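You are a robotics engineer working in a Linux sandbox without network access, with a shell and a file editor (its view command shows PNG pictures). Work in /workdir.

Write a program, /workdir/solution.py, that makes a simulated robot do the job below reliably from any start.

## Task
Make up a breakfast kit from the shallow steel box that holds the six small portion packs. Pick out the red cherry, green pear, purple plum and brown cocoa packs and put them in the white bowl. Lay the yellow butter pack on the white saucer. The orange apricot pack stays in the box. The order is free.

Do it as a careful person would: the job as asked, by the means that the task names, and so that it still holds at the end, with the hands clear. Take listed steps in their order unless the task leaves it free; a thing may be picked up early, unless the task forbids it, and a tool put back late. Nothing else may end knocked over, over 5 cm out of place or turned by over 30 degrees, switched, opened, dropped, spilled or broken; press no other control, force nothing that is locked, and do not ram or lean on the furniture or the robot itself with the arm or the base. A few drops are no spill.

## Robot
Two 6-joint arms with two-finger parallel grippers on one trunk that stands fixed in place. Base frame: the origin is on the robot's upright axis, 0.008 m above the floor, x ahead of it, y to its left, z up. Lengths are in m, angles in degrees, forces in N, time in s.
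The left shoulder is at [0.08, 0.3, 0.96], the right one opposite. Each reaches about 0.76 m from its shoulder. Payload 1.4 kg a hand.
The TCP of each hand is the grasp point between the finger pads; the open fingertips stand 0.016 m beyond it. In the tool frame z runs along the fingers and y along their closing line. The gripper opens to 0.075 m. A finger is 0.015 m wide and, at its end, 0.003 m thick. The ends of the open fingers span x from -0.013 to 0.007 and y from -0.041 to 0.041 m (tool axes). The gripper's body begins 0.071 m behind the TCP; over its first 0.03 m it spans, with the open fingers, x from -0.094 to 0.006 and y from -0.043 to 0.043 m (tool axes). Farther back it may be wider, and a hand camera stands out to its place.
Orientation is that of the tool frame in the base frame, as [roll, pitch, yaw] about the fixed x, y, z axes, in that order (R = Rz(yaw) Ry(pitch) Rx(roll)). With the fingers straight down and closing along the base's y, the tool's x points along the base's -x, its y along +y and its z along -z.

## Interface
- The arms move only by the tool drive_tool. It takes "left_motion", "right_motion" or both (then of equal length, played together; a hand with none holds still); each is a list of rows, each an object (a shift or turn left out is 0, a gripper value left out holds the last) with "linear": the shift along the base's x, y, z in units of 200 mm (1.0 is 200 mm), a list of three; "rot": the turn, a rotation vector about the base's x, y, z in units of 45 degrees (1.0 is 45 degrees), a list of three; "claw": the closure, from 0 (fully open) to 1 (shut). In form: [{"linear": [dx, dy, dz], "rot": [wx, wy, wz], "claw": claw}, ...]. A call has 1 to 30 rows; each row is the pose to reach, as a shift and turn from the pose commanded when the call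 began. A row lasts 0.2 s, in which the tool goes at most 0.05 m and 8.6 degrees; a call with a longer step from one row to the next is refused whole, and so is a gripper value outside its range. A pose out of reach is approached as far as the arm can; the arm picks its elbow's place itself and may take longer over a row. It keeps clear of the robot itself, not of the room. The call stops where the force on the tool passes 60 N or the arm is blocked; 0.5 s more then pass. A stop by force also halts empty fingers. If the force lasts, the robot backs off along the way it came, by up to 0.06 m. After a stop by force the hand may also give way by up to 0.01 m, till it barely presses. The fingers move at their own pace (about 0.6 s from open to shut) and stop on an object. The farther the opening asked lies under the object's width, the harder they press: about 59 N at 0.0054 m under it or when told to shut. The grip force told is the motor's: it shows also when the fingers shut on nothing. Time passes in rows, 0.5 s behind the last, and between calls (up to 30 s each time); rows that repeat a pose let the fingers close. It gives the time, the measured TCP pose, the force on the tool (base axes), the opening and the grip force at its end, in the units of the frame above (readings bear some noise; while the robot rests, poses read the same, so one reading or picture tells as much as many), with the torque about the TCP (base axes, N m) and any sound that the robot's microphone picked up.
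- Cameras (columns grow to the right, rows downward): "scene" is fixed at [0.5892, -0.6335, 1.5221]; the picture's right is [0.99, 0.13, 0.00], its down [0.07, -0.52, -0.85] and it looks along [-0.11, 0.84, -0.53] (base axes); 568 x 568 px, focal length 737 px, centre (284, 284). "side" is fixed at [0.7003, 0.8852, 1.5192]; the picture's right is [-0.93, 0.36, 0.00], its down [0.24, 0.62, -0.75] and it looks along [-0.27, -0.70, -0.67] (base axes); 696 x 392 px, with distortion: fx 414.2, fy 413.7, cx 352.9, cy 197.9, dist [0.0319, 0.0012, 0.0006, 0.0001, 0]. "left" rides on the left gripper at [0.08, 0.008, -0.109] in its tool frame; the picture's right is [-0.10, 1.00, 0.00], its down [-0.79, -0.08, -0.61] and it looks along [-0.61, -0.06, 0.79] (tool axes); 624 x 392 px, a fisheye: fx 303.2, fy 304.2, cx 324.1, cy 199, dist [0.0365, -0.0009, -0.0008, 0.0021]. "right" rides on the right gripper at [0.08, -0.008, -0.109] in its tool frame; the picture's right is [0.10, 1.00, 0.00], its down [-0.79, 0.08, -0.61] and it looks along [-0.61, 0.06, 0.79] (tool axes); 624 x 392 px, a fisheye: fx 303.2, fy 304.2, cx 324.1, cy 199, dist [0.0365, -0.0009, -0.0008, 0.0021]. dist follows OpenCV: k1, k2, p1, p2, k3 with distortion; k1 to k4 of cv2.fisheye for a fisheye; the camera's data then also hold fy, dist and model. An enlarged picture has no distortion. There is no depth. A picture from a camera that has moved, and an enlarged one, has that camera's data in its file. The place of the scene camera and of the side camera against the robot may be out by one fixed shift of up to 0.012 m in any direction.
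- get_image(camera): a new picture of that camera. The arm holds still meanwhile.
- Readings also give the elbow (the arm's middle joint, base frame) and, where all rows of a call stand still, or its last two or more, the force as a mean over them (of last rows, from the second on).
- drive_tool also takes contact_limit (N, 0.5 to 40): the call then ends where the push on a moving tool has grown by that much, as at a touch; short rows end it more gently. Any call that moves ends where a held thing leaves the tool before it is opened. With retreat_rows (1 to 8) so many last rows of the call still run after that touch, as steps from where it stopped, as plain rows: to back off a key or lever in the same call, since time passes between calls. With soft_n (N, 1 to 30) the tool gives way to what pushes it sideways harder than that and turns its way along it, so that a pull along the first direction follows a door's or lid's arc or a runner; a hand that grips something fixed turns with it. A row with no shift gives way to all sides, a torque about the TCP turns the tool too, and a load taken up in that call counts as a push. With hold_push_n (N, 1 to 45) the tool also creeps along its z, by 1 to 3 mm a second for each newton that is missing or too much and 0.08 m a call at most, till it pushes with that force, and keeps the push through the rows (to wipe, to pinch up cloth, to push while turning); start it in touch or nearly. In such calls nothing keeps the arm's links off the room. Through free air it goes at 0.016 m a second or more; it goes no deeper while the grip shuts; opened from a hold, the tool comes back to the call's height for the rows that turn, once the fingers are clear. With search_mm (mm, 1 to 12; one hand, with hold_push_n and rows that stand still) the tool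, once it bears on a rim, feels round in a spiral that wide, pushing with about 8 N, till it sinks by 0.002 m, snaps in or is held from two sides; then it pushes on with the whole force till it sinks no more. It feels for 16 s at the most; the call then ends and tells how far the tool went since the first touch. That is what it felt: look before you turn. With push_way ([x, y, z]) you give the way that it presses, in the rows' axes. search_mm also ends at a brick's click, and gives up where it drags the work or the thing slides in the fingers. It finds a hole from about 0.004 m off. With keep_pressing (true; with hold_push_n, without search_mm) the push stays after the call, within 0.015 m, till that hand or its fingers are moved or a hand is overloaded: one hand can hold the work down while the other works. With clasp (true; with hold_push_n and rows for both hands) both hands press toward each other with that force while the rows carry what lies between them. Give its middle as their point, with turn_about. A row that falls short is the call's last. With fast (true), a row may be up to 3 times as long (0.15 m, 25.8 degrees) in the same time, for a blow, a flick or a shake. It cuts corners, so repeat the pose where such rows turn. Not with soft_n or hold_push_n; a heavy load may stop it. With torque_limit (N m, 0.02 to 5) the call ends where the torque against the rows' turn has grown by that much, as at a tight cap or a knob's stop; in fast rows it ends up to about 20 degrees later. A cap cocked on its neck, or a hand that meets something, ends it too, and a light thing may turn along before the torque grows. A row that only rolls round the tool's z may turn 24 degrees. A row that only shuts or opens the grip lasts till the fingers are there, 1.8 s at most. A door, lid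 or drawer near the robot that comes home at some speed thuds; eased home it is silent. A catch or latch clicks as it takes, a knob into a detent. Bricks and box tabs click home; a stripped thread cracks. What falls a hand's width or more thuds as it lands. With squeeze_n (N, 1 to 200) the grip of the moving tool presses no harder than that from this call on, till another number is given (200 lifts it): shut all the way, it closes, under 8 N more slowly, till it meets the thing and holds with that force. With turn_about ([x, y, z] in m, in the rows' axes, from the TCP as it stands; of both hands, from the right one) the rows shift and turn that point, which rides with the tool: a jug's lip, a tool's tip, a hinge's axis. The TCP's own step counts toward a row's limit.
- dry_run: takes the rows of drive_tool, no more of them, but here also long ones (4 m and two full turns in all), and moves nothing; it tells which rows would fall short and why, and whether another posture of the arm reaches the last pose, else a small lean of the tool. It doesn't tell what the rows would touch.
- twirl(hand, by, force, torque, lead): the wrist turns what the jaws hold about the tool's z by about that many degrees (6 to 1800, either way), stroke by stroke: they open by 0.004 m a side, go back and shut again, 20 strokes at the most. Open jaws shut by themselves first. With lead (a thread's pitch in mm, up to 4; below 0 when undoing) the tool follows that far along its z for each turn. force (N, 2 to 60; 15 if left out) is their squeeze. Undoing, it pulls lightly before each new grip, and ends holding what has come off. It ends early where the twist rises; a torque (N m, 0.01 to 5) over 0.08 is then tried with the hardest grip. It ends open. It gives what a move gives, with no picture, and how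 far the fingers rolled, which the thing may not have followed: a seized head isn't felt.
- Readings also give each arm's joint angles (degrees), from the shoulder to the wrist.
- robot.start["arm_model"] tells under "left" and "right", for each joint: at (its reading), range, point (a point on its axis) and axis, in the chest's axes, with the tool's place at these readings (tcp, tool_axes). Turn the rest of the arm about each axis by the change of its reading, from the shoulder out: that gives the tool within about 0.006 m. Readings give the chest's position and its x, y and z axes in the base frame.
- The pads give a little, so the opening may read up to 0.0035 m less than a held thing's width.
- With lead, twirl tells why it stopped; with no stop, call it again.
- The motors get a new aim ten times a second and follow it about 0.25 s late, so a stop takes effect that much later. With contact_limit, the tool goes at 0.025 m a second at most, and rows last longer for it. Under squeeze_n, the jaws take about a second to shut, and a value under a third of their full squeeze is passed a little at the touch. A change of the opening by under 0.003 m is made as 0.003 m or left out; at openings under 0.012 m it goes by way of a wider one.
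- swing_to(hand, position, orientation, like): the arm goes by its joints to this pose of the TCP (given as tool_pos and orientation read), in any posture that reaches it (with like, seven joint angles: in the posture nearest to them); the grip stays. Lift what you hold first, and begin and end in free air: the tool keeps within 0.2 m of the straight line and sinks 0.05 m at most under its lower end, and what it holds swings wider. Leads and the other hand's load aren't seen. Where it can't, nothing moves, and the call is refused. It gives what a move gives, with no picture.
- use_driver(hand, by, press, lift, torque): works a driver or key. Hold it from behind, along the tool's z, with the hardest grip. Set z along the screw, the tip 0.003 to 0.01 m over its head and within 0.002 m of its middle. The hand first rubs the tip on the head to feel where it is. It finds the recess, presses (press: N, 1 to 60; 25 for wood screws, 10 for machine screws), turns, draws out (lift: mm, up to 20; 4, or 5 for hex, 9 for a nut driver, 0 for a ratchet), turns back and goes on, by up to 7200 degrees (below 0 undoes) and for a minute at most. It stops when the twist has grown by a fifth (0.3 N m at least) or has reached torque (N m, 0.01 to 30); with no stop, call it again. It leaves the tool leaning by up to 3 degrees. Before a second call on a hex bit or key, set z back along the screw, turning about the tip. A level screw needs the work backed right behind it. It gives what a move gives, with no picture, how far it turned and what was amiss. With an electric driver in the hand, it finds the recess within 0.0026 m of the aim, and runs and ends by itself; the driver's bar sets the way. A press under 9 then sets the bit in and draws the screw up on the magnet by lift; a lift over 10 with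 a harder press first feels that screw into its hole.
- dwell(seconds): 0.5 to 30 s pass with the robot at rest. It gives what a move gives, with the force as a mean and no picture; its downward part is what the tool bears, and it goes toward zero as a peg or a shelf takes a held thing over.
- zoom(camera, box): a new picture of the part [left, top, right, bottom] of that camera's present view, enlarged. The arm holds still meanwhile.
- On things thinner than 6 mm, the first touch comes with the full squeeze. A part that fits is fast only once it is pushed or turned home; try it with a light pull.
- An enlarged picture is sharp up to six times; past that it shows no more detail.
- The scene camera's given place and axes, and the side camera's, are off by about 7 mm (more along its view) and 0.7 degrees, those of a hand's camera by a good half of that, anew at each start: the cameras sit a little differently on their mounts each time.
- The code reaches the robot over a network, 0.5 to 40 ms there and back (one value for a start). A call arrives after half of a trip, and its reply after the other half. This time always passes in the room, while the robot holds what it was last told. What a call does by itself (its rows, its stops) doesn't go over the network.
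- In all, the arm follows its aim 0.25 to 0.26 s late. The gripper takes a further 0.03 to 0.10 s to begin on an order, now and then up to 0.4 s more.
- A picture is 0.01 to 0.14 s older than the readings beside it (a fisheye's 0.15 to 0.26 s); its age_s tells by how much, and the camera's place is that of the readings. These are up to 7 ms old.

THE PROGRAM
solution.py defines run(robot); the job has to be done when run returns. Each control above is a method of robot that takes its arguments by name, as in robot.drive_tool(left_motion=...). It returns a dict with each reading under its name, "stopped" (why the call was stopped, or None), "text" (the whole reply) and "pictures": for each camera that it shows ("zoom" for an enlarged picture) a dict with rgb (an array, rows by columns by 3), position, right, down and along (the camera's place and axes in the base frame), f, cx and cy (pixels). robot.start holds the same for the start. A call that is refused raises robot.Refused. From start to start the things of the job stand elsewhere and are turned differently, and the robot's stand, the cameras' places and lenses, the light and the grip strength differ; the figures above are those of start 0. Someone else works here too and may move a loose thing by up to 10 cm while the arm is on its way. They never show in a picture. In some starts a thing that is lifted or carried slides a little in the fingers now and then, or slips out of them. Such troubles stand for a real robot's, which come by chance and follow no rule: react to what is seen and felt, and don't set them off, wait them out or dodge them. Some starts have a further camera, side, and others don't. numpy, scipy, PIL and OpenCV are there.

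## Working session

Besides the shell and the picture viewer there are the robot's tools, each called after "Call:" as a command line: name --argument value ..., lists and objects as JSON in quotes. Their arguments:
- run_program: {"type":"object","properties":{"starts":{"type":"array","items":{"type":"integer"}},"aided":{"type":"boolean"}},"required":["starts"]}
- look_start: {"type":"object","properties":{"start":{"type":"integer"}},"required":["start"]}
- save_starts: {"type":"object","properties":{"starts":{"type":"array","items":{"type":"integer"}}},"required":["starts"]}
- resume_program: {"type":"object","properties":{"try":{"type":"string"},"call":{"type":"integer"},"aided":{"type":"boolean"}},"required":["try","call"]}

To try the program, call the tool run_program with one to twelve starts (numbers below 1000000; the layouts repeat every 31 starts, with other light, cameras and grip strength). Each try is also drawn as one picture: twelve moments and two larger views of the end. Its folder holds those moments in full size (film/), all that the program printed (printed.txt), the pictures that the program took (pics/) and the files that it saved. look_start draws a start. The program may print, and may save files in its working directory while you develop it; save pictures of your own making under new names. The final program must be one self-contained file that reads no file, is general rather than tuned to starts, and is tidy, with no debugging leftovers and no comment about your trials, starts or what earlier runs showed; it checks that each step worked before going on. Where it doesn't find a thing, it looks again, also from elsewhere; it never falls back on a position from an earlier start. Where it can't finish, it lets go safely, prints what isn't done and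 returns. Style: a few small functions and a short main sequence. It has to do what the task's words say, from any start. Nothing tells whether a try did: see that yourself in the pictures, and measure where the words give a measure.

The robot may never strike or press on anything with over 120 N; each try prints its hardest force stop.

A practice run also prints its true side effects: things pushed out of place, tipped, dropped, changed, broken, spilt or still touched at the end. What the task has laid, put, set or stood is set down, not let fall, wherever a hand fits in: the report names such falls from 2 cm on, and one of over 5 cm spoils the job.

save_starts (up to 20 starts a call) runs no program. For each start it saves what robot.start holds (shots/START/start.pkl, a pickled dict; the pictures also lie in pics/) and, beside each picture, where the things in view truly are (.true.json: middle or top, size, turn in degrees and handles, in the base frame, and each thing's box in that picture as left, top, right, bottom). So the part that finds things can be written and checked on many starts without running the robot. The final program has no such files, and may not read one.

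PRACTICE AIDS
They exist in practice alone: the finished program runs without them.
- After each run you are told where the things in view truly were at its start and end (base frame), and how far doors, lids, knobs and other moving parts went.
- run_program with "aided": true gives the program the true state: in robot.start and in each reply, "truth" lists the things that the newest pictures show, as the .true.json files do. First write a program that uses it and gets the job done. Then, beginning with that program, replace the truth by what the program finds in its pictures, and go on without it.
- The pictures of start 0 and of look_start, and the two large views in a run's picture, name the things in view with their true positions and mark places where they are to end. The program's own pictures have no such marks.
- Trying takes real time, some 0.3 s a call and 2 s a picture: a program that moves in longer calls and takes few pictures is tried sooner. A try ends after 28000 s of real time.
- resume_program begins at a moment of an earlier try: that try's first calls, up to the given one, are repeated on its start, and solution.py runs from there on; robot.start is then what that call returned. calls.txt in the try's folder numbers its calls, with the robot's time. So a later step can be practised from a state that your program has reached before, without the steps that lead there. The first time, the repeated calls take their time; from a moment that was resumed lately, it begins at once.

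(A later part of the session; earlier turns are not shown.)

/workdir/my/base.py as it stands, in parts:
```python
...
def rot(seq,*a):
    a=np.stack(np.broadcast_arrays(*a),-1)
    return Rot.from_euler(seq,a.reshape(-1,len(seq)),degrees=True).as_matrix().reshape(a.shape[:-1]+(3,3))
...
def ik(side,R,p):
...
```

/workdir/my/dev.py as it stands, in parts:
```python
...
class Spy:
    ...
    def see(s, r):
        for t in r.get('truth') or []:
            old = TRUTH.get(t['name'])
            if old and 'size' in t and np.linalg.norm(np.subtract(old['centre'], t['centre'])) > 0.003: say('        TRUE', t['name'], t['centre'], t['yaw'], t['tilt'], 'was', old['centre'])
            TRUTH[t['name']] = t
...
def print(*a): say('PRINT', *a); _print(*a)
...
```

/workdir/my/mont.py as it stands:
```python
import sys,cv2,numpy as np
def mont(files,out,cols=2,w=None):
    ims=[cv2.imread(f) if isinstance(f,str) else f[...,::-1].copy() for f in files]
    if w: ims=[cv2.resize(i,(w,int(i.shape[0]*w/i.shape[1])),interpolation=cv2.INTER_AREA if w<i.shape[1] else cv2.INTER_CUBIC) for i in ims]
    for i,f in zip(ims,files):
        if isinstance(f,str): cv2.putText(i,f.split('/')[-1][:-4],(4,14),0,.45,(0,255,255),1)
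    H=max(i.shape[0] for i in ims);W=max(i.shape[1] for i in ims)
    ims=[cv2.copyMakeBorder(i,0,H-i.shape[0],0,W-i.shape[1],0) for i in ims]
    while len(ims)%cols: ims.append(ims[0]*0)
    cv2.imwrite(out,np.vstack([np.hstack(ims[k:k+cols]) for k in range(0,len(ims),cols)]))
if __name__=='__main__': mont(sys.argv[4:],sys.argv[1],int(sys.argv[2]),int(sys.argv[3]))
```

Call:
run_program --starts '[0]' --aided true

```text
start 0: the program ran to its end; ended at 89 s after 70 calls; force stops 0; side effects: none; picture: runs/007_start0/film.png
truly, at the start (base frame, m): cherry portion middle [0.564, 0.31, 0.863], turned -180.0 degrees; cereal bowl middle [0.536, 0.474, 0.881], turned -155.0 degrees; pear portion middle [0.565, 0.23, 0.863], turned -180.0 degrees; plum portion middle [0.565, 0.15, 0.863], turned -180.0 degrees; cocoa portion middle [0.64, 0.23, 0.863], turned -180.0 degrees; butter portion middle [0.639, 0.32, 0.863], turned -180.0 degrees; saucer middle [0.608, -0.001, 0.862], turned -7.0 degrees; probe thermometer middle [0.555, -0.328, 0.863], turned -90.0 degrees; fruit pan middle [0.605, 0.23, 0.867], turned -90.0 degrees; apricot portion middle [0.64, 0.14, 0.863], turned -180.0 degrees; ice maker switch middle [0.702, -0.19, 0.932], turned to -0.0 degrees (shut 0.0, open 44.0); salad counter top drawer middle [0.664, -0.33, 0.669], slid to 0.0 (shut 0.0, open 0.46); blending pot middle [0.636, -0.6, 0.907], turned -180.0 degrees; egg middle [0.563, 0.657, 0.875], turned -175.0 degrees; plate warmer door middle [0.476, 0.232, 0.49], turned to 0.0 degrees (shut 0.0, open 100.0); egg middle [0.624, 0.647, 0.876], turned 180.0 degrees
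truly, at the end (base frame, m): cherry portion middle [0.564, 0.31, 0.863], turned -180.0 degrees; cereal bowl middle [0.536, 0.474, 0.881], turned -155.0 degrees; pear portion middle [0.565, 0.23, 0.863], turned -180.0 degrees; plum portion middle [0.565, 0.15, 0.863], turned -180.0 degrees; cocoa portion middle [0.64, 0.23, 0.863], turned -180.0 degrees; butter portion middle [0.601, 0.001, 0.868], turned 150.0 degrees; saucer middle [0.608, -0.001, 0.862], turned -7.0 degrees; probe thermometer middle [0.555, -0.328, 0.863], turned -90.0 degrees; fruit pan middle [0.605, 0.23, 0.867], turned -90.0 degrees; apricot portion middle [0.64, 0.14, 0.863], turned -180.0 degrees; ice maker switch middle [0.702, -0.19, 0.932], turned to -0.0 degrees (shut 0.0, open 44.0); salad counter top drawer middle [0.664, -0.33, 0.669], slid to 0.0 (shut 0.0, open 0.46); blending pot middle [0.636, -0.6, 0.907], turned -180.0 degrees; egg middle [0.563, 0.657, 0.875], turned -175.0 degrees; egg middle [0.624, 0.647, 0.876], turned 180.0 degrees
truly, parts that move: ice maker switch turns from 0 (shut) to 44 (open) degrees: -0 at the start, -0 to -0 on the way, -0 at the end; salad counter top drawer slides from 0 (shut) to 460 (open) mm: 0 at the start, 0 to 0 on the way, 0 at the end; plate warmer door turns from 0 (shut) to 100 (open) degrees: 0 at the start, 0 to 0 on the way, 0 at the end; probe thermometer switch turns from 0 (shut) to 44 (open) degrees: -0 at the start, -0 to -0 on the way, -0 at the end; plate warmer dial turns from 0 (shut) to 180 (open) degrees: 0 at the start, 0 to 0 on the way, 0 at the end; ice maker lid turns from 0 (shut) to 100 (open) degrees: -0 at the start, -0 to -0 on the way, -0 at the end
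cherry: it isn't to be seen
cherry: the fingers didn't get down beside it
pear: the fingers didn't get down beside it
plum: the fingers didn't get down beside it
cocoa: the fingers didn't get down beside it
calls 70 cpu 11
```

```bash
cd /workdir && grep -v '  lid ' runs/007_start0/trace.txt | cut -c1-260 | head -60;  grep -v '  lid ' runs/007_start0/trace.txt | cut -c1-260 | tail -32
```

```text
        TRUE egg [0.624, 0.647, 0.876] 180 23 was [0.563, 0.657, 0.875]
        TRUE egg [0.563, 0.657, 0.875] -175 28 was [0.624, 0.647, 0.876]
        TRUE egg [0.624, 0.647, 0.876] 180 23 was [0.563, 0.657, 0.875]
        TRUE egg [0.563, 0.657, 0.875] -175 28 was [0.624, 0.647, 0.876]
        TRUE egg [0.624, 0.647, 0.876] 180 23 was [0.563, 0.657, 0.875]
   box 0.776 [0.616 0.231 0.895] ['cherry', 'pear', 'plum', 'cocoa', 'butter', 'apricot']
        TRUE egg [0.563, 0.657, 0.875] -175 28 was [0.624, 0.647, 0.876]
        TRUE egg [0.624, 0.647, 0.876] 180 23 was [0.563, 0.657, 0.875]
   rim [ 0.615 -0.015  0.895] [62.903  0.191 -0.192] 1 -0.526 [187.168 179.768 173.395]
        TRUE egg [0.563, 0.657, 0.875] -175 28 was [0.624, 0.647, 0.876]
        TRUE egg [0.624, 0.647, 0.876] 180 23 was [0.563, 0.657, 0.875]
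   rim [0.544 0.526 0.895] [74.296 -0.795  0.228] 0.833 0.567 [194.11  177.347 160.113]
survey scale 0.993 saucer=0.064 bowl=0.0711 box [11  1 13] che [10  3 13] pea [ 9  3 13] plu [ 9  2 13] coc [10  2 13] but [11  2 13] apr [10  1 13] sau [ 8 -3 13] bow [10  2 12]
        TRUE egg [0.563, 0.657, 0.875] -175 28 was [0.624, 0.647, 0.876]
        TRUE egg [0.624, 0.647, 0.876] 180 23 was [0.563, 0.657, 0.875]
#5 t=5.3 to [0.394 0.298 0.991] tilt 0.854 err [-0.6  0.1 -6.2] F [-0.7, -1.0, -2.5] gap 0.075 0   
        TRUE egg [0.563, 0.657, 0.875] -175 28 was [0.624, 0.647, 0.876]
#6 t=7.8 to [0.538 0.241 1.031] tilt 27.5 err [-3.   1.8  8.5] F [-2.5, 0.4, 0.0] gap 0.075 0.1   
        TRUE egg [0.624, 0.647, 0.876] 180 23 was [0.563, 0.657, 0.875]
        TRUE egg [0.563, 0.657, 0.875] -175 28 was [0.624, 0.647, 0.876]
   mount 0.921 [-9.235  1.106  8.458]
  #7 packs skew [-1.6 -3.8  0. ] but [ 9 -2 -8] box [11  1 13]
        TRUE egg [0.624, 0.647, 0.876] 180 23 was [0.563, 0.657, 0.875]
        TRUE egg [0.563, 0.657, 0.875] -175 28 was [0.624, 0.647, 0.876]
#8 t=10.4 to [0.543 0.312 0.971] tilt 25 err [ 3.3 -3.5  3.8] F [0.8, -0.6, 2.3] gap 0.075 0.1   
        TRUE egg [0.624, 0.647, 0.876] 180 23 was [0.563, 0.657, 0.875]
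        TRUE egg [0.563, 0.657, 0.875] -175 28 was [0.624, 0.647, 0.876]
   follow ['pear', 'cocoa'] 1.14 [ -4.658  -0.012 -20.247]
  #9 packs skew [-0.5 -2.9 -0. ] pea [ 4  1 -7] coc [ 5  3 -8] but [ 7  3 -9] box [ 6  1 -8]
        TRUE egg [0.624, 0.647, 0.876] 180 23 was [0.563, 0.657, 0.875]
#10 t=12.4 to [0.508 0.311 1.018] tilt 22.5 err [  0.7   0.3 -11.7] F [8.9, -0.1, 3.3] gap 0.075 0.1   
        TRUE egg [0.563, 0.657, 0.875] -175 28 was [0.624, 0.647, 0.876]
        TRUE egg [0.624, 0.647, 0.876] 180 23 was [0.563, 0.657, 0.875]
   follow ['pear', 'cocoa'] -0.369 [ 0.068 -0.312  4.844]
  #11 packs skew [-0.2 -3.5 -0. ] pea [ 5  1 -3] coc [ 5  2 -2] box [ 6  1 -3]
PRINT cherry: it isn't to be seen
        TRUE egg [0.563, 0.657, 0.875] -175 28 was [0.624, 0.647, 0.876]
#12 t=14.5 to [0.541 0.312 0.957] tilt 22.5 err [-0.7  0.2 13.1] F [-0.3, -0.7, 1.1] gap 0.075 0   
        TRUE egg [0.624, 0.647, 0.876] 180 23 was [0.563, 0.657, 0.875]
        TRUE egg [0.563, 0.657, 0.875] -175 28 was [0.624, 0.647, 0.876]
   follow ['cherry', 'pear', 'butter'] 0.153 [-0.145 -0.766 -3.884]
  #13 packs skew [ 0.1 -3.  -0. ] che [ 4  1 -6] pea [ 5  0 -8] but [ 7  2 -8] box [ 6  0 -7]
   grasp cherry 0.599 hit=0 side=2 sw=0 lean=0 tilt=17.5 back=0 bias=0 room=7 span=0.49
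        TRUE egg [0.624, 0.647, 0.876] 180 23 was [0.563, 0.657, 0.875]
        TRUE egg [0.563, 0.657, 0.875] -175 28 was [0.624, 0.647, 0.876]
#14 t=16.4 to [0.553 0.311 0.947] tilt 17.5 err [ 0.2  1.9 -2.4] F [-0.2, 0.8, 0.0] gap 0.047 0   
        TRUE egg [0.624, 0.647, 0.876] 180 23 was [0.563, 0.657, 0.875]
        TRUE egg [0.563, 0.657, 0.875] -175 28 was [0.624, 0.647, 0.876]
#15 t=17.7 to [0.563 0.311 0.902] tilt 17.5 err [ 0.3 -0.1  0.6] F [1.7, -0.1, 1.2] gap 0.047 0.1   
        TRUE egg [0.624, 0.647, 0.876] 180 23 was [0.563, 0.657, 0.875]
        TRUE egg [0.563, 0.657, 0.875] -175 28 was [0.624, 0.647, 0.876]
   follow ['cherry'] 0.175 [-3.688 -0.599  4.414]
  #16 packs skew [-0.5 -2.1 -0. ] che [ 0  0 -2] box [ 2 -1 -2]
   grasp cherry 0.562 hit=0 side=2 sw=0 lean=0 tilt=15 back=0 bias=0 room=7 span=0.495
        TRUE egg [0.624, 0.647, 0.876] 180 23 was [0.563, 0.657, 0.875]
        TRUE egg [0.563, 0.657, 0.875] -175 28 was [0.624, 0.647, 0.876]
#17 t=19.3 to [0.56  0.31  0.901] tilt 15 err [0.9 0.8 0.1] F [-1.1, 0.4, 0.8] gap 0.047 0   
        TRUE egg [0.624, 0.647, 0.876] 180 23 was [0.563, 0.657, 0.875]
        TRUE egg [0.563, 0.657, 0.875] -175 28 was [0.624, 0.647, 0.876]
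#18 t=20.4 to [0.56 0.31 0.89] tilt 15 err [-2.2 -0.4 -6.9] F [4.7, 0.8, 0.8] gap 0.047 0   
        TRUE egg [0.624, 0.647, 0.876] 180 23 was [0.563, 0.657, 0.875]
        TRUE egg [0.563, 0.657, 0.875] -175 28 was [0.624, 0.647, 0.876]
#56 t=67.8 to [0.634 0.322 0.87 ] tilt 32.9 err [-1.3  0.3  0.3] F [0.9, -0.6, -1.4] gap 0.033 6.5 squeeze_n=5  
        TRUE butter portion [0.64, 0.322, 0.953] -180 0 was [0.639, 0.322, 0.865]
        TRUE egg [0.624, 0.647, 0.876] 180 23 was [0.563, 0.657, 0.875]
        TRUE egg [0.563, 0.657, 0.875] -175 28 was [0.624, 0.647, 0.876]
#57 t=69.5 to [0.624 0.322 0.957] tilt 32.7 err [2.6 2.2 8.9] F [-6.7, -0.1, -2.7] gap 0.033 6.4   
        TRUE butter portion [0.575, 0.014, 0.932] 150 3 was [0.64, 0.322, 0.953]
#58 t=73.0 to [0.57  0.021 0.953] tilt 37.5 err [ -1.6   1.2 -13.2] F [0.5, 1.0, -0.5] gap 0.033 6.7   
   rim [0.606 0.005 0.867] [61.121 -0.279  0.941] 0.883 -0.338 [144.101 151.058 147.75 ]
   dish saucer [-9.608  9.241  0.   ] 0.955 -0.338
   release butter 1.11 az=0 tilt=40 lean=0 near=0 fall=0 slant=7.33 height=17 span=0.492
        TRUE butter portion [0.579, 0.012, 0.966] 150 5 was [0.575, 0.014, 0.932]
#60 t=74.2 to [0.569 0.022 0.958] tilt 36.2 err [ 1.8  0.2 17.4] F [-6.9, 3.8, -1.8] gap 0.033 6.4   
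        TRUE butter portion [0.596, 0.002, 0.938] 150 5 was [0.579, 0.012, 0.966]
#61 t=75.5 to [0.588 0.015 0.953] tilt 40 err [-2.6 -0.4 -3.2] F [-4.4, 2.7, -1.2] gap 0.033 6.7   
   rim [0.61  0.005 0.867] [64.774  0.092  0.423] 0.783 -0.351 [151.341 160.629 162.168]
   dish saucer [3.654 0.196 0.   ] 1.01 -0.351
   release butter 1.11 az=0 tilt=40 lean=0 near=0 fall=0 slant=7.33 height=17 span=0.495
        TRUE butter portion [0.602, -0.001, 0.875] 150 6 was [0.596, 0.002, 0.938]
#63 t=77.1 to [0.599 0.011 0.895] tilt 40 err [ -1.8  -3.1 -13.1] F [9.5, -5.9, 0.9] gap 0.033 6.2   
        TRUE butter portion [0.601, 0.001, 0.873] 150 6 was [0.602, -0.001, 0.875]
#64 t=78.2 to [0.599 0.011 0.875] tilt 40 err [-2.7 -1.3  4.1] F [-3.8, 1.7, 0.4] gap 0.033 6.5 contact_limit=6 stopped in row 3 (left hand): the force on the tool changed by as much as was asked; the commanded pose now lies on the row's line, as far along as 
        TRUE butter portion [0.601, 0.001, 0.868] 150 0 was [0.601, 0.001, 0.873]
#65 t=80.5 to [0.596 0.01  0.88 ] tilt 39.1 err [ 2.9 -1.1  6.2] F [1.0, -1.2, 1.4] gap 0.042 0.1 squeeze_n=5  
#66 t=81.8 to [0.599 0.009 0.916] tilt 39.7 err [0.1 0.2 2.3] F [-8.9, 5.1, -1.4] gap 0.042 0   
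#67 t=83.1 to [0.589 0.014 0.953] tilt 40.1 err [ -1.    0.9 -20.8] F [1.7, -0.5, -1.2] gap 0.042 0.1   
#68 t=84.4 to [0.569 0.025 0.95 ] tilt 37.5 err [ 0.5 -0.5  6.4] F [7.9, -3.8, 1.8] gap 0.075 0.1   
   follow ['apricot'] 0.302 [-2.69   2.923 -0.967]
  #69 packs skew [-1.3 -2.6 -0. ] but [ 8  1 -6] apr [ 4  2 -5] box [ 2  2 -5]
        TRUE egg [0.624, 0.647, 0.876] 180 23 was [0.563, 0.657, 0.875]
#70 t=88.7 to [0.394 0.298 0.948] tilt 0.854 err [ 0.7 -1.7  3.6] F [6.0, -0.8, 2.4] gap 0.075 0   
```

```bash
cd /workdir && sed -i "s/if old and 'size' in t and/if old and 'size' in t and t['name'] != 'egg' and/" my/dev.py; grep -h 'contact_limit' runs/007_start0/trace.txt | cut -c1-520; grep -v egg runs/007_start0/trace.txt | sed -n '/mount/,/#11 packs/p' | cut -c1-200; P=runs/007_start0/pics; ls $P | tr '\n' ' '; python3 my/mont.py my/a.png 2 624 $P/007_left.png $P/009_left.png $P/011_left.png $P/016_left.png
```

```text
#19 t=21.4 to [0.56  0.31  0.871] tilt 15 err [-1.6 -0.6  8.2] F [4.6, 1.0, 0.0] gap 0.047 0 contact_limit=8 stopped in row 2 (left hand): the force on the tool changed by as much as was asked; the commanded pose now lies on the row's line, as far along as the tool got 
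#28 t=32.6 to [0.56  0.232 0.873] tilt 17.5 err [-0.  -1.9  8.6] F [-2.8, 0.5, -1.2] gap 0.047 0.1 contact_limit=8 stopped in row 3 (left hand): the force on the tool changed by as much as was asked; the commanded pose now lies on the row's line, as far along as the tool got 
#37 t=43.8 to [0.56  0.152 0.872] tilt 22.5 err [ 0.4  0.1 15.9] F [3.3, -1.5, -0.3] gap 0.047 0 contact_limit=8 stopped in row 1 (left hand): the force on the tool changed by as much as was asked; the commanded pose now lies on the row's line, as far along as the tool got 
#46 t=54.2 to [0.633 0.23  0.869] tilt 32.5 err [-1.  -0.3 15.5] F [-8.1, 2.3, -1.8] gap 0.047 0 contact_limit=8 stopped in row 1 (left hand): the force on the tool changed by as much as was asked; the commanded pose now lies on the row's line, as far along as the tool got 
#55 t=64.9 to [0.634 0.321 0.868] tilt 32.5 err [0.1 1.  2.3] F [8.2, 0.2, 0.9] gap 0.0428 0 contact_limit=8  
#64 t=78.2 to [0.599 0.011 0.875] tilt 40 err [-2.7 -1.3  4.1] F [-3.8, 1.7, 0.4] gap 0.033 6.5 contact_limit=6 stopped in row 3 (left hand): the force on the tool changed by as much as was asked; the commanded pose now lies on the row's line, as far along as the tool got 
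   mount 0.921 [-9.235  1.106  8.458]
      lid cherry 0.652 0.714 [0.626 0.32  0.87 ] [1.886 6.518 1.622]
      lid cherry 0.639 0.675 [0.633 0.132 0.862] [-1.026  5.255 -1.739]
      lid pear 0.631 0.721 [0.633 0.232 0.861] [ 4.478 -1.8    1.84 ]
      lid cocoa 0.727 0.727 [0.629 0.321 0.866] [1.89  0.147 0.236]
      lid butter 0.781 0.781 [0.636 0.323 0.858] [1.657 3.796 1.121]
      lid apricot 0.625 0.691 [0.623 0.319 0.872] [2.061 7.622 1.984]
      lid apricot 0.675 0.675 [0.633 0.133 0.863] [-2.629  8.025 -2.948]
  #7 packs skew [-1.6 -3.8  0. ] but [ 9 -2 -8] box [11  1 13]
#8 t=10.4 to [0.543 0.312 0.971] tilt 25 err [ 3.3 -3.5  3.8] F [0.8, -0.6, 2.3] gap 0.075 0.1   
      lid cherry 0.613 0.707 [0.636 0.321 0.872] [-1.192  1.379  0.995]
      lid cherry 0.613 0.707 [0.636 0.321 0.872] [-1.309  1.27  -9.004]
      lid pear 0.949 0.949 [0.571 0.229 0.865] [-1.003 -0.094  0.986]
      lid plum 0.705 0.785 [0.643 0.232 0.868] [ 0.466 -4.333  3.016]
      lid plum 0.705 0.785 [0.643 0.232 0.868] [ 0.844 -4.277 -6.979]
      lid plum 0.705 0.785 [0.643 0.232 0.868] [ 0.085 -4.366 13.011]
      lid cocoa 0.894 0.894 [0.647 0.23  0.866] [-1.247 -0.865  1.195]
      lid butter 0.775 0.775 [0.647 0.321 0.862] [-1.147 -1.075  0.954]
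   follow ['pear', 'cocoa'] 1.14 [ -4.658  -0.012 -20.247]
  #9 packs skew [-0.5 -2.9 -0. ] pea [ 4  1 -7] coc [ 5  3 -8] but [ 7  3 -9] box [ 6  1 -8]
#10 t=12.4 to [0.508 0.311 1.018] tilt 22.5 err [  0.7   0.3 -11.7] F [8.9, -0.1, 3.3] gap 0.075 0.1   
      lid cherry 0.66 0.667 [0.629 0.321 0.878] [-0.393  3.891  0.736]
      lid cherry 0.66 0.667 [0.629 0.321 0.878] [-0.734  3.845 -9.26 ]
      lid cherry 0.617 0.68 [0.634 0.223 0.876] [-4.092  7.78  -3.079]
      lid pear 0.903 0.903 [0.568 0.231 0.867] [-0.097  0.855  0.775]
      lid plum 0.75 0.752 [0.64  0.233 0.869] [ 1.594 -2.932  2.153]
      lid plum 0.716 0.716 [0.624 0.227 0.885] [2.037 0.925 0.005]
      lid plum 0.751 0.752 [0.64  0.233 0.869] [ 1.847 -2.783 -7.845]
      lid cocoa 0.835 0.835 [0.643 0.231 0.867] [-0.512  0.375  0.677]
      lid butter 0.7 0.7 [0.642 0.322 0.867] [0.428 1.402 0.919]
      lid butter 0.7 0.7 [0.642 0.322 0.867] [ 0.303  1.436 -9.081]
      lid apricot 0.677 0.677 [0.626 0.321 0.881] [-0.656  5.138  0.857]
      lid apricot 0.677 0.677 [0.626 0.321 0.881] [-1.106  5.065 -9.136]
      lid apricot 0.7 0.7 [0.636 0.223 0.875] [-7.799  7.457 -2.119]
   follow ['pear', 'cocoa'] -0.369 [ 0.068 -0.312  4.844]
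  #11 packs skew [-0.2 -3.5 -0. ] pea [ 5  1 -3] coc [ 5  2 -2] box [ 6  1 -3]
000_left.json 000_left.png 000_right.json 000_right.png 000_scene.json 000_scene.png 000_side.json 000_side.png 001_scene.json 001_scene.png 002_zoom.json 002_zoom.png 003_zoom.json 003_zoom.png 004_zoom.json 004_zoom.png 008_left.json 008_left.png 011_left.json 011_left.png 013_left.json 013_left.png 015_left.json 015_left.png 019_left.json 019_left.png 026_left.json 026_left.png 030_left.json 030_left.png 037_left.json 037_left.png 041_left.json 041_left.png 048_left.json 048_left.png 052_left.json 052_left.png 059_left.json 059_left.png 063_left.json 063_left.png 072_left.json 072_left.png 075_left.json 075_left.png 084_left.json 084_left.png [ WARN:0@0.007] global loadsave.cpp:275 findDecoder imread_('runs/007_start0/pics/007_left.png'): can't open/read file: check file path/integrity
[ WARN:0@0.007] global loadsave.cpp:275 findDecoder imread_('runs/007_start0/pics/009_left.png'): can't open/read file: check file path/integrity
[ WARN:0@0.013] global loadsave.cpp:275 findDecoder imread_('runs/007_start0/pics/016_left.png'): can't open/read file: check file path/integrity
Traceback (most recent call last):
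  File "/workdir/my/mont.py", line 11, in <module>
    if __name__=='__main__': mont(sys.argv[4:],sys.argv[1],int(sys.argv[2]),int(sys.argv[3]))
                             ~~~~^^^^^^^^^^^^^^^^^^^^^^^^^^^^^^^^^^^^^^^^^^^^^^^^^^^^^^^^^^^^
  File "/workdir/my/mont.py", line 4, in mont
    if w: ims=[cv2.resize(i,(w,int(i.shape[0]*w/i.shape[1])),interpolation=cv2.INTER_AREA if w<i.shape[1] else cv2.INTER_CUBIC) for i in ims]
                                   ^^^^^^^
AttributeError: 'NoneType' object has no attribute 'shape'
```

View /workdir/my/a.png

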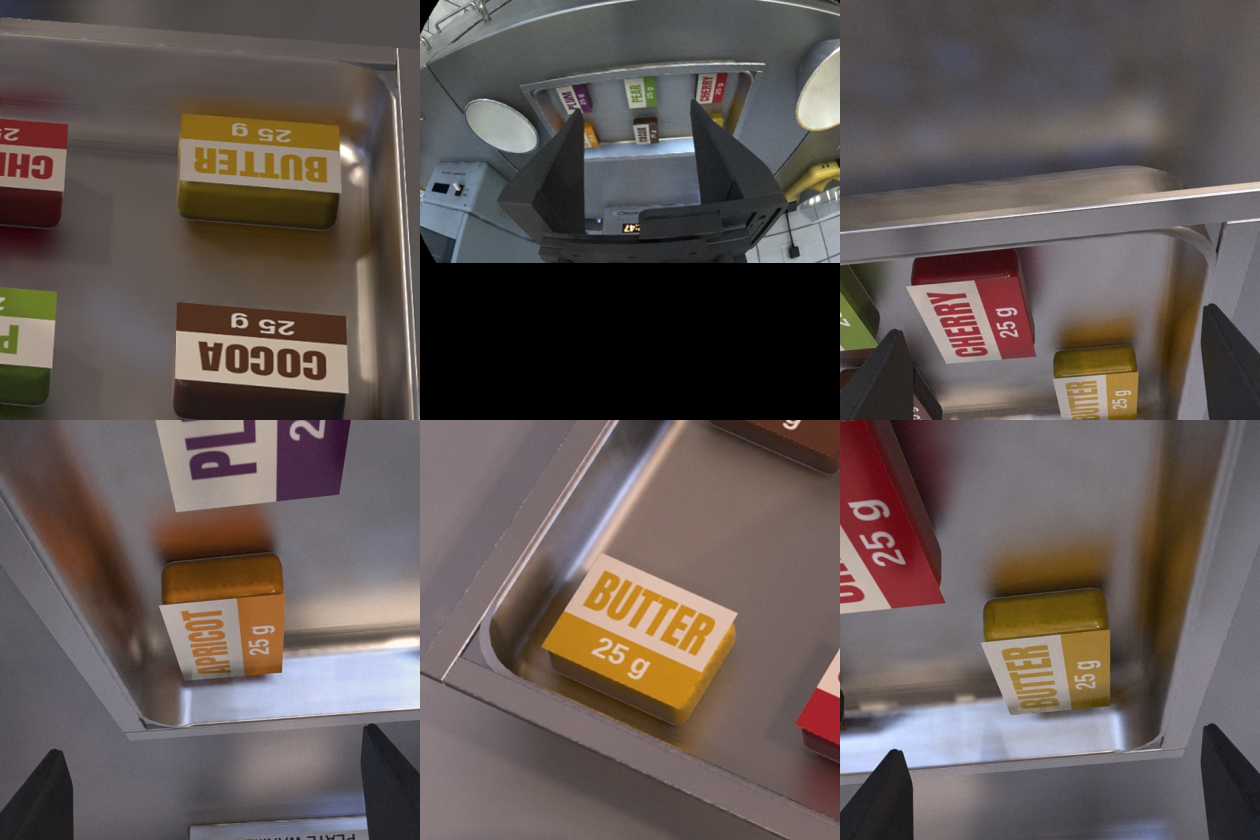

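```bash
cd /workdir && P=runs/007_start0/pics; python3 my/mont.py my/a.png 2 624 $P/008_left.png $P/011_left.png $P/013_left.png $P/019_left.png; head -30 runs/007_start0/calls.txt | cut -c1-150; cat $P/011_left.json | head -c 600
```

```text
1 0.1 s get_image
2 0.1 s zoom
3 3.4 s zoom
4 3.4 s zoom
5 5.3 s drive_tool
6 7.8 s drive_tool
7 7.8 s get_image
8 10.4 s drive_tool
9 10.4 s get_image
10 12.4 s drive_tool
11 12.4 s get_image
12 14.5 s drive_tool
13 14.5 s get_image
14 16.4 s drive_tool
15 17.7 s drive_tool
16 17.7 s get_image
17 19.3 s drive_tool
18 20.4 s drive_tool
19 21.4 s drive_tool
20 23.1 s drive_tool
21 24.9 s drive_tool
22 24.9 s get_image
23 26.8 s drive_tool
24 28.3 s drive_tool
25 28.3 s get_image
26 29.9 s drive_tool
27 31.0 s drive_tool
28 32.6 s drive_tool
29 34.3 s drive_tool
30 36.2 s drive_tool
{"position": [0.4307, 0.3121, 1.0465], "right": [0.0702, 0.9954, 0.0659], "down": [0.4984, -0.0923, 0.862], "along": [0.8641, -0.0277, -0.5026], "f": 303.2, "cx": 324.1, "cy": 199.0, "fy": 304.2, "dist": [0.0365, -0.0009, -0.0008, 0.0021], "model": "fisheye", "age_s": 0.203}
```

View /workdir/my/a.png

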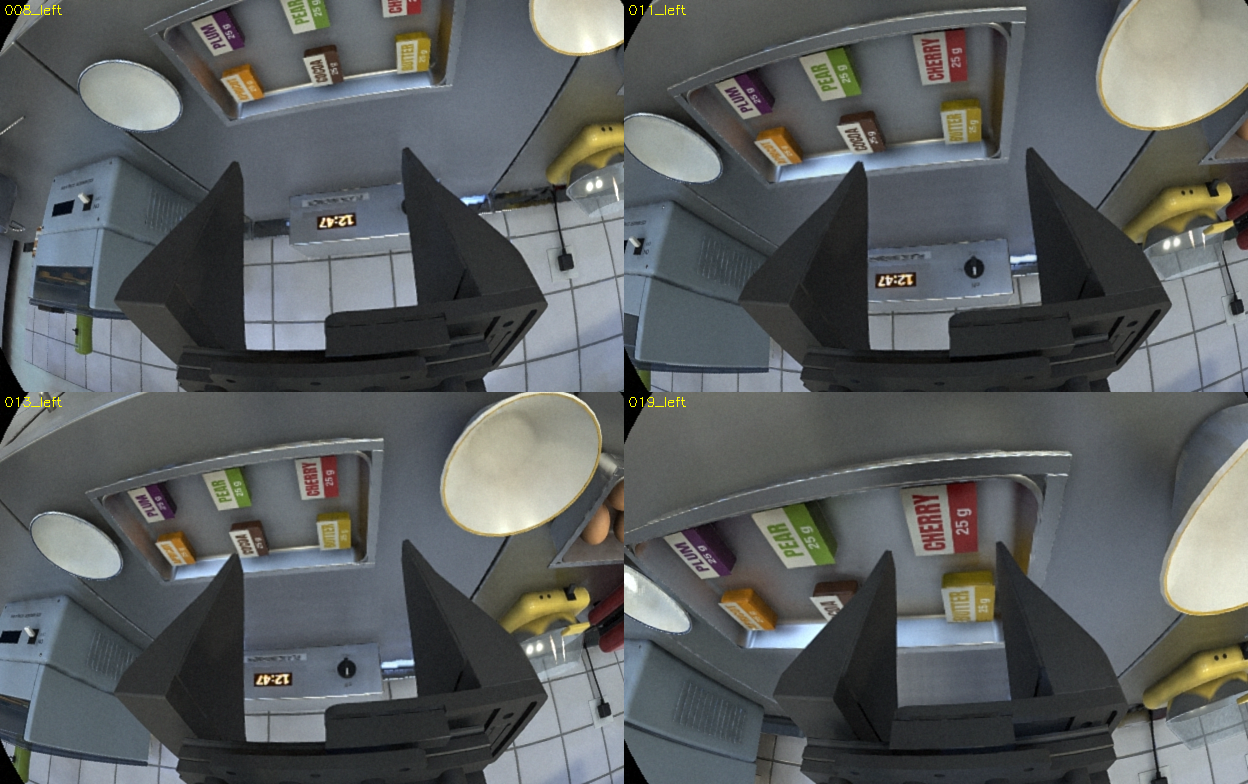

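```bash
cd /workdir && cat > my/t9.py <<'E'
exec(open('my/base.py').read())
np.set_printoptions(precision=2,suppress=True,linewidth=200)
L=[e for e in pickle.load(open('runs/005_start0/log.pkl','rb')) if e[0]=='go']
prev=None
for _,cmd,r in L:
    qc,_=ik(1,cmd[:3,:3],cmd[:3,3]);qm,_=ik(1,rot('xyz',*r['left_orientation']),np.array(r['left_tool_pos']))
    if prev is not None: print('dcmd',qc-prev[0],'  lead',qc-qm,' dmeas',qm-prev[1])
    prev=qc,qm
E
python3 my/t9.py | cut -c1-170
```

```text
dcmd [ -8.57  27.1  -38.22  11.23   1.48  -8.44]   lead [-0.13  1.1  -0.93  0.46  0.15 -0.24]  dmeas [ -8.31  25.34 -37.86  11.1    1.54  -8.27]
dcmd [  9.81  -8.85  27.08 -30.34  -1.95   9.59]   lead [ 0.13 -0.79  0.24 -0.04 -0.16  0.11]  dmeas [  9.55  -6.96  25.92 -29.84  -1.64   9.23]
dcmd [-9.82  1.72 -2.88  1.38  3.67 -9.12]   lead [-0.13  0.66 -0.43  0.31  0.25 -0.33]  dmeas [-9.57  0.27 -2.21  1.02  3.26 -8.67]
dcmd [-9.67  2.1  -2.99 -1.22  4.4  -8.68]   lead [-0.01  0.78 -0.82 -0.11  0.2  -0.08]  dmeas [-9.79  1.98 -2.6  -0.8   4.46 -8.93]
dcmd [  0.26   7.69  -9.05 -11.37   3.36   2.28]   lead [ 0.08  0.63  0.06 -0.93  0.27  0.43]  dmeas [  0.17   7.84  -9.93 -10.55   3.28   1.78]
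dcmd [10.   -4.39  7.11 -1.84 -6.28  7.87]   lead [ 0.03 -0.95  0.27 -0.05 -0.15  0.25]  dmeas [10.04 -2.81  6.9  -2.72 -5.85  8.05]
dcmd [10.31 -1.65  2.9  -1.5  -6.05  8.35]   lead [ 0.14 -0.72 -0.02 -0.06 -0.18  0.34]  dmeas [10.21 -1.88  3.2  -1.49 -6.03  8.27]
dcmd [-10.31   1.65  -2.9    1.5    6.05  -8.35]   lead [-0.22  0.79 -1.22  0.89  0.56 -0.46]  dmeas [-9.95  0.14 -1.71  0.55  5.31 -7.56]
dcmd [ 0.23 -0.09  0.15 -0.08 -0.13  0.18]   lead [-0.12  0.73 -1.03  0.76  0.44 -0.29]  dmeas [ 0.13 -0.02 -0.03  0.05 -0.01  0.02]
dcmd [ 0.23 -0.08  0.15 -0.08 -0.13  0.18]   lead [ 0.03  0.67 -0.93  0.7   0.3  -0.09]  dmeas [ 0.08 -0.03  0.05 -0.02  0.01 -0.02]
dcmd [ 0.23 -0.08  0.14 -0.08 -0.13  0.18]   lead [ 0.17  0.59 -0.79  0.62  0.21  0.03]  dmeas [ 0.08  0.   -0.   -0.   -0.05  0.07]
dcmd [ 0.23 -0.08  0.14 -0.07 -0.13  0.18]   lead [ 0.2   0.53 -0.63  0.52  0.08  0.21]  dmeas [ 0.2  -0.01 -0.02  0.04 -0.    0.  ]
dcmd [-0.23  0.08 -0.14  0.07  0.13 -0.18]   lead [ 0.02  0.62 -0.79  0.6   0.19  0.06]  dmeas [-0.05 -0.01  0.02 -0.01  0.03 -0.04]
dcmd [-0.23  0.08 -0.14  0.08  0.13 -0.18]   lead [-0.12  0.64 -0.85  0.65  0.33 -0.13]  dmeas [-0.09  0.06 -0.08  0.02 -0.01  0.01]
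dcmd [-0.23  0.08 -0.15  0.08  0.13 -0.18]   lead [-0.19  0.72 -1.04  0.77  0.42 -0.27]  dmeas [-0.16 -0.    0.05 -0.04  0.04 -0.05]
dcmd [-0.23  0.09 -0.15  0.08  0.13 -0.18]   lead [-0.35  0.76 -0.98  0.69  0.58 -0.48]  dmeas [-0.07  0.04 -0.21  0.16 -0.02  0.03]
dcmd [-0.23  0.09 -0.16  0.08  0.13 -0.18]   lead [-0.3   0.82 -0.87  0.62  0.54 -0.45]  dmeas [-0.27  0.03 -0.27  0.15  0.17 -0.21]
dcmd [-0.23  0.09 -0.16  0.09  0.13 -0.18]   lead [-0.32  0.92 -0.93  0.68  0.53 -0.47]  dmeas [-0.21 -0.01 -0.1   0.02  0.13 -0.16]
dcmd [ 0.45 -0.18  0.32 -0.17 -0.26  0.37]   lead [-0.05  0.72 -0.58  0.5   0.32 -0.17]  dmeas [ 0.18  0.02 -0.03  0.01 -0.05  0.07]
dcmd [ 0.03  0.59 -1.03  0.44 -0.02  0.03]   lead [-0.05  0.96 -0.98  0.76  0.31 -0.18]  dmeas [ 0.03  0.35 -0.63  0.18 -0.01  0.03]
dcmd [ 0.03  0.6  -1.05  0.45 -0.02  0.03]   lead [ 0.01  0.91 -0.93  0.75  0.27 -0.13]  dmeas [-0.03  0.64 -1.1   0.46  0.02 -0.03]
dcmd [ 0.03  0.61 -1.07  0.46 -0.02  0.03]   lead [ 0.02  1.04 -1.11  0.9   0.2  -0.05]  dmeas [ 0.03  0.48 -0.89  0.32  0.06 -0.05]
dcmd [ 0.03  0.62 -1.1   0.48 -0.02  0.03]   lead [ 0.07  1.09 -1.23  0.97  0.17 -0.01]  dmeas [-0.02  0.57 -0.97  0.41  0.01 -0.01]
dcmd [-0.03 -0.62  1.1  -0.48  0.02 -0.03]   lead [ 0.04  0.56 -0.34  0.6   0.19 -0.04]  dmeas [-0.   -0.09  0.2  -0.11  0.   -0.  ]
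dcmd [-0.03 -0.61  1.07 -0.46  0.02 -0.03]   lead [-0.02 -0.08 -0.16  0.17  0.28 -0.09]  dmeas [ 0.03  0.04  0.89 -0.03 -0.08  0.03]
dcmd [-0.03 -0.6   1.05 -0.45  0.02 -0.03]   lead [ 0.   -0.54  0.15  0.01  0.26 -0.13]  dmeas [-0.06 -0.15  0.74 -0.29  0.04  0.01]
dcmd [-0.03 -0.59  1.03 -0.44  0.02 -0.03]   lead [-0.05 -0.81  0.01  0.03  0.33 -0.14]  dmeas [ 0.02 -0.31  1.16 -0.45 -0.06 -0.02]
dcmd [-0.03 -0.58  1.   -0.43  0.02 -0.03]   lead [-0.1  -0.78 -0.   -0.08  0.38 -0.18]  dmeas [ 0.02 -0.6   1.02 -0.32 -0.02  0.01]
dcmd [-0.03 -0.57  0.98 -0.41  0.02 -0.03]   lead [-0.05 -0.85  0.19 -0.21  0.3  -0.22]  dmeas [-0.08 -0.5   0.8  -0.29  0.09  0.01]
dcmd [ 0.06  1.15 -1.99  0.84 -0.04  0.05]   lead [-0.05  0.12 -0.82  0.33  0.29 -0.18]  dmeas [ 0.07  0.17 -0.98  0.3  -0.03  0.01]
dcmd [ 0.   -0.03 -0.41  0.44  0.    0.  ]   lead [-0.07  0.06 -0.81  0.58  0.38 -0.21]  dmeas [ 0.02  0.03 -0.42  0.18 -0.09  0.03]
dcmd [ 0.   -0.02 -0.42  0.44  0.    0.  ]   lead [-0.09  0.1  -0.88  0.82  0.37 -0.23]  dmeas [ 0.01 -0.05 -0.35  0.2   0.01  0.03]
dcmd [ 0.   -0.02 -0.42  0.44  0.    0.  ]   lead [-0.07  0.01 -0.66  0.69  0.36 -0.22]  dmeas [-0.02  0.07 -0.64  0.57  0.01 -0.01]
dcmd [ 0.   -0.01 -0.43  0.44  0.    0.  ]   lead [-0.06 -0.08 -0.73  0.75  0.36 -0.2 ]  dmeas [-0.01  0.08 -0.36  0.38 -0.01 -0.01]
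dcmd [ 0.    0.01  0.43 -0.44  0.    0.  ]   lead [-0.06 -0.04 -0.35  0.33  0.36 -0.2 ]  dmeas [-0.   -0.03  0.05 -0.02  0.   -0.  ]
dcmd [ 0.    0.02  0.42 -0.44  0.    0.  ]   lead [-0.09 -0.04  0.12 -0.04  0.31 -0.16]  dmeas [ 0.04  0.02 -0.04 -0.07  0.05 -0.04]
dcmd [ 0.    0.02  0.42 -0.44  0.    0.  ]   lead [-0.09  0.02  0.02 -0.11  0.32 -0.15]  dmeas [-0.01 -0.04  0.51 -0.37 -0.01 -0.01]
dcmd [ 0.    0.03  0.41 -0.44  0.    0.  ]   lead [-0.04  0.1   0.08 -0.04  0.33 -0.21]  dmeas [-0.04 -0.05  0.35 -0.51 -0.01  0.06]
dcmd [ 0.    0.03  0.4  -0.43  0.    0.  ]   lead [-0.04  0.13 -0.01 -0.18  0.35 -0.19]  dmeas [-0.01 -0.01  0.5  -0.29 -0.02 -0.02]
dcmd [ 0.    0.03  0.39 -0.43  0.    0.  ]   lead [-0.05  0.25 -0.08 -0.04  0.27 -0.13]  dmeas [ 0.01 -0.09  0.46 -0.57  0.08 -0.06]
dcmd [ 0.   -0.07 -0.8   0.86  0.    0.  ]   lead [-0.08  0.1  -0.68  0.53  0.38 -0.22]  dmeas [ 0.04  0.09 -0.19  0.29 -0.1   0.1 ]
dcmd [ -9.19 -13.77   8.13  22.21   1.11  30.28]   lead [-0.22 -0.92  0.26 -0.07  0.12  0.57]  dmeas [ -9.05 -12.76   7.18  22.8    1.36  29.48]
dcmd [ 15.58  -5.1    7.76  -3.48  -5.25 -65.3 ]   lead [ 0.1  -0.59 -0.03  0.11 -0.08 -0.58]  dmeas [ 15.26  -5.43   8.05  -3.66  -5.05 -64.16]
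dcmd [ -7.29   3.91  -0.25 -23.33   5.16  34.67]   lead [-0.32  0.74  0.02 -0.3   0.45  0.54]  dmeas [ -6.87   2.57  -0.3  -22.92   4.63  33.55]
dcmd [0. 0. 0. 0. 0. 0.]   lead [-0.32  0.74  0.   -0.28  0.45  0.54]  dmeas [ 0.    0.    0.02 -0.02  0.    0.  ]
dcmd [0. 0. 0. 0. 0. 0.]   lead [-0.17  0.38  0.07 -0.34  0.11  0.32]  dmeas [-0.16  0.36 -0.07  0.06  0.34  0.22]
dcmd [0. 0. 0. 0. 0. 0.]   lead [-0.16  0.35  0.13 -0.39 -0.1   0.33]  dmeas [-0.01  0.03 -0.06  0.05  0.2  -0.01]
dcmd [0. 0. 0. 0. 0. 0.]   lead [-0.18  0.28  0.27 -0.33  0.1   0.3 ]  dmeas [ 0.02  0.07 -0.14 -0.05 -0.2   0.03]
dcmd [0. 0. 0. 0. 0. 0.]   lead [-0.16  0.39  0.06 -0.13  0.07  0.08]  dmeas [-0.02 -0.11  0.21 -0.2   0.03  0.22]
dcmd [0. 0. 0. 0. 0. 0.]   lead [-0.18  0.38  0.02  0.01  0.04  0.21]  dmeas [ 0.02  0.    0.04 -0.14  0.03 -0.13]
```

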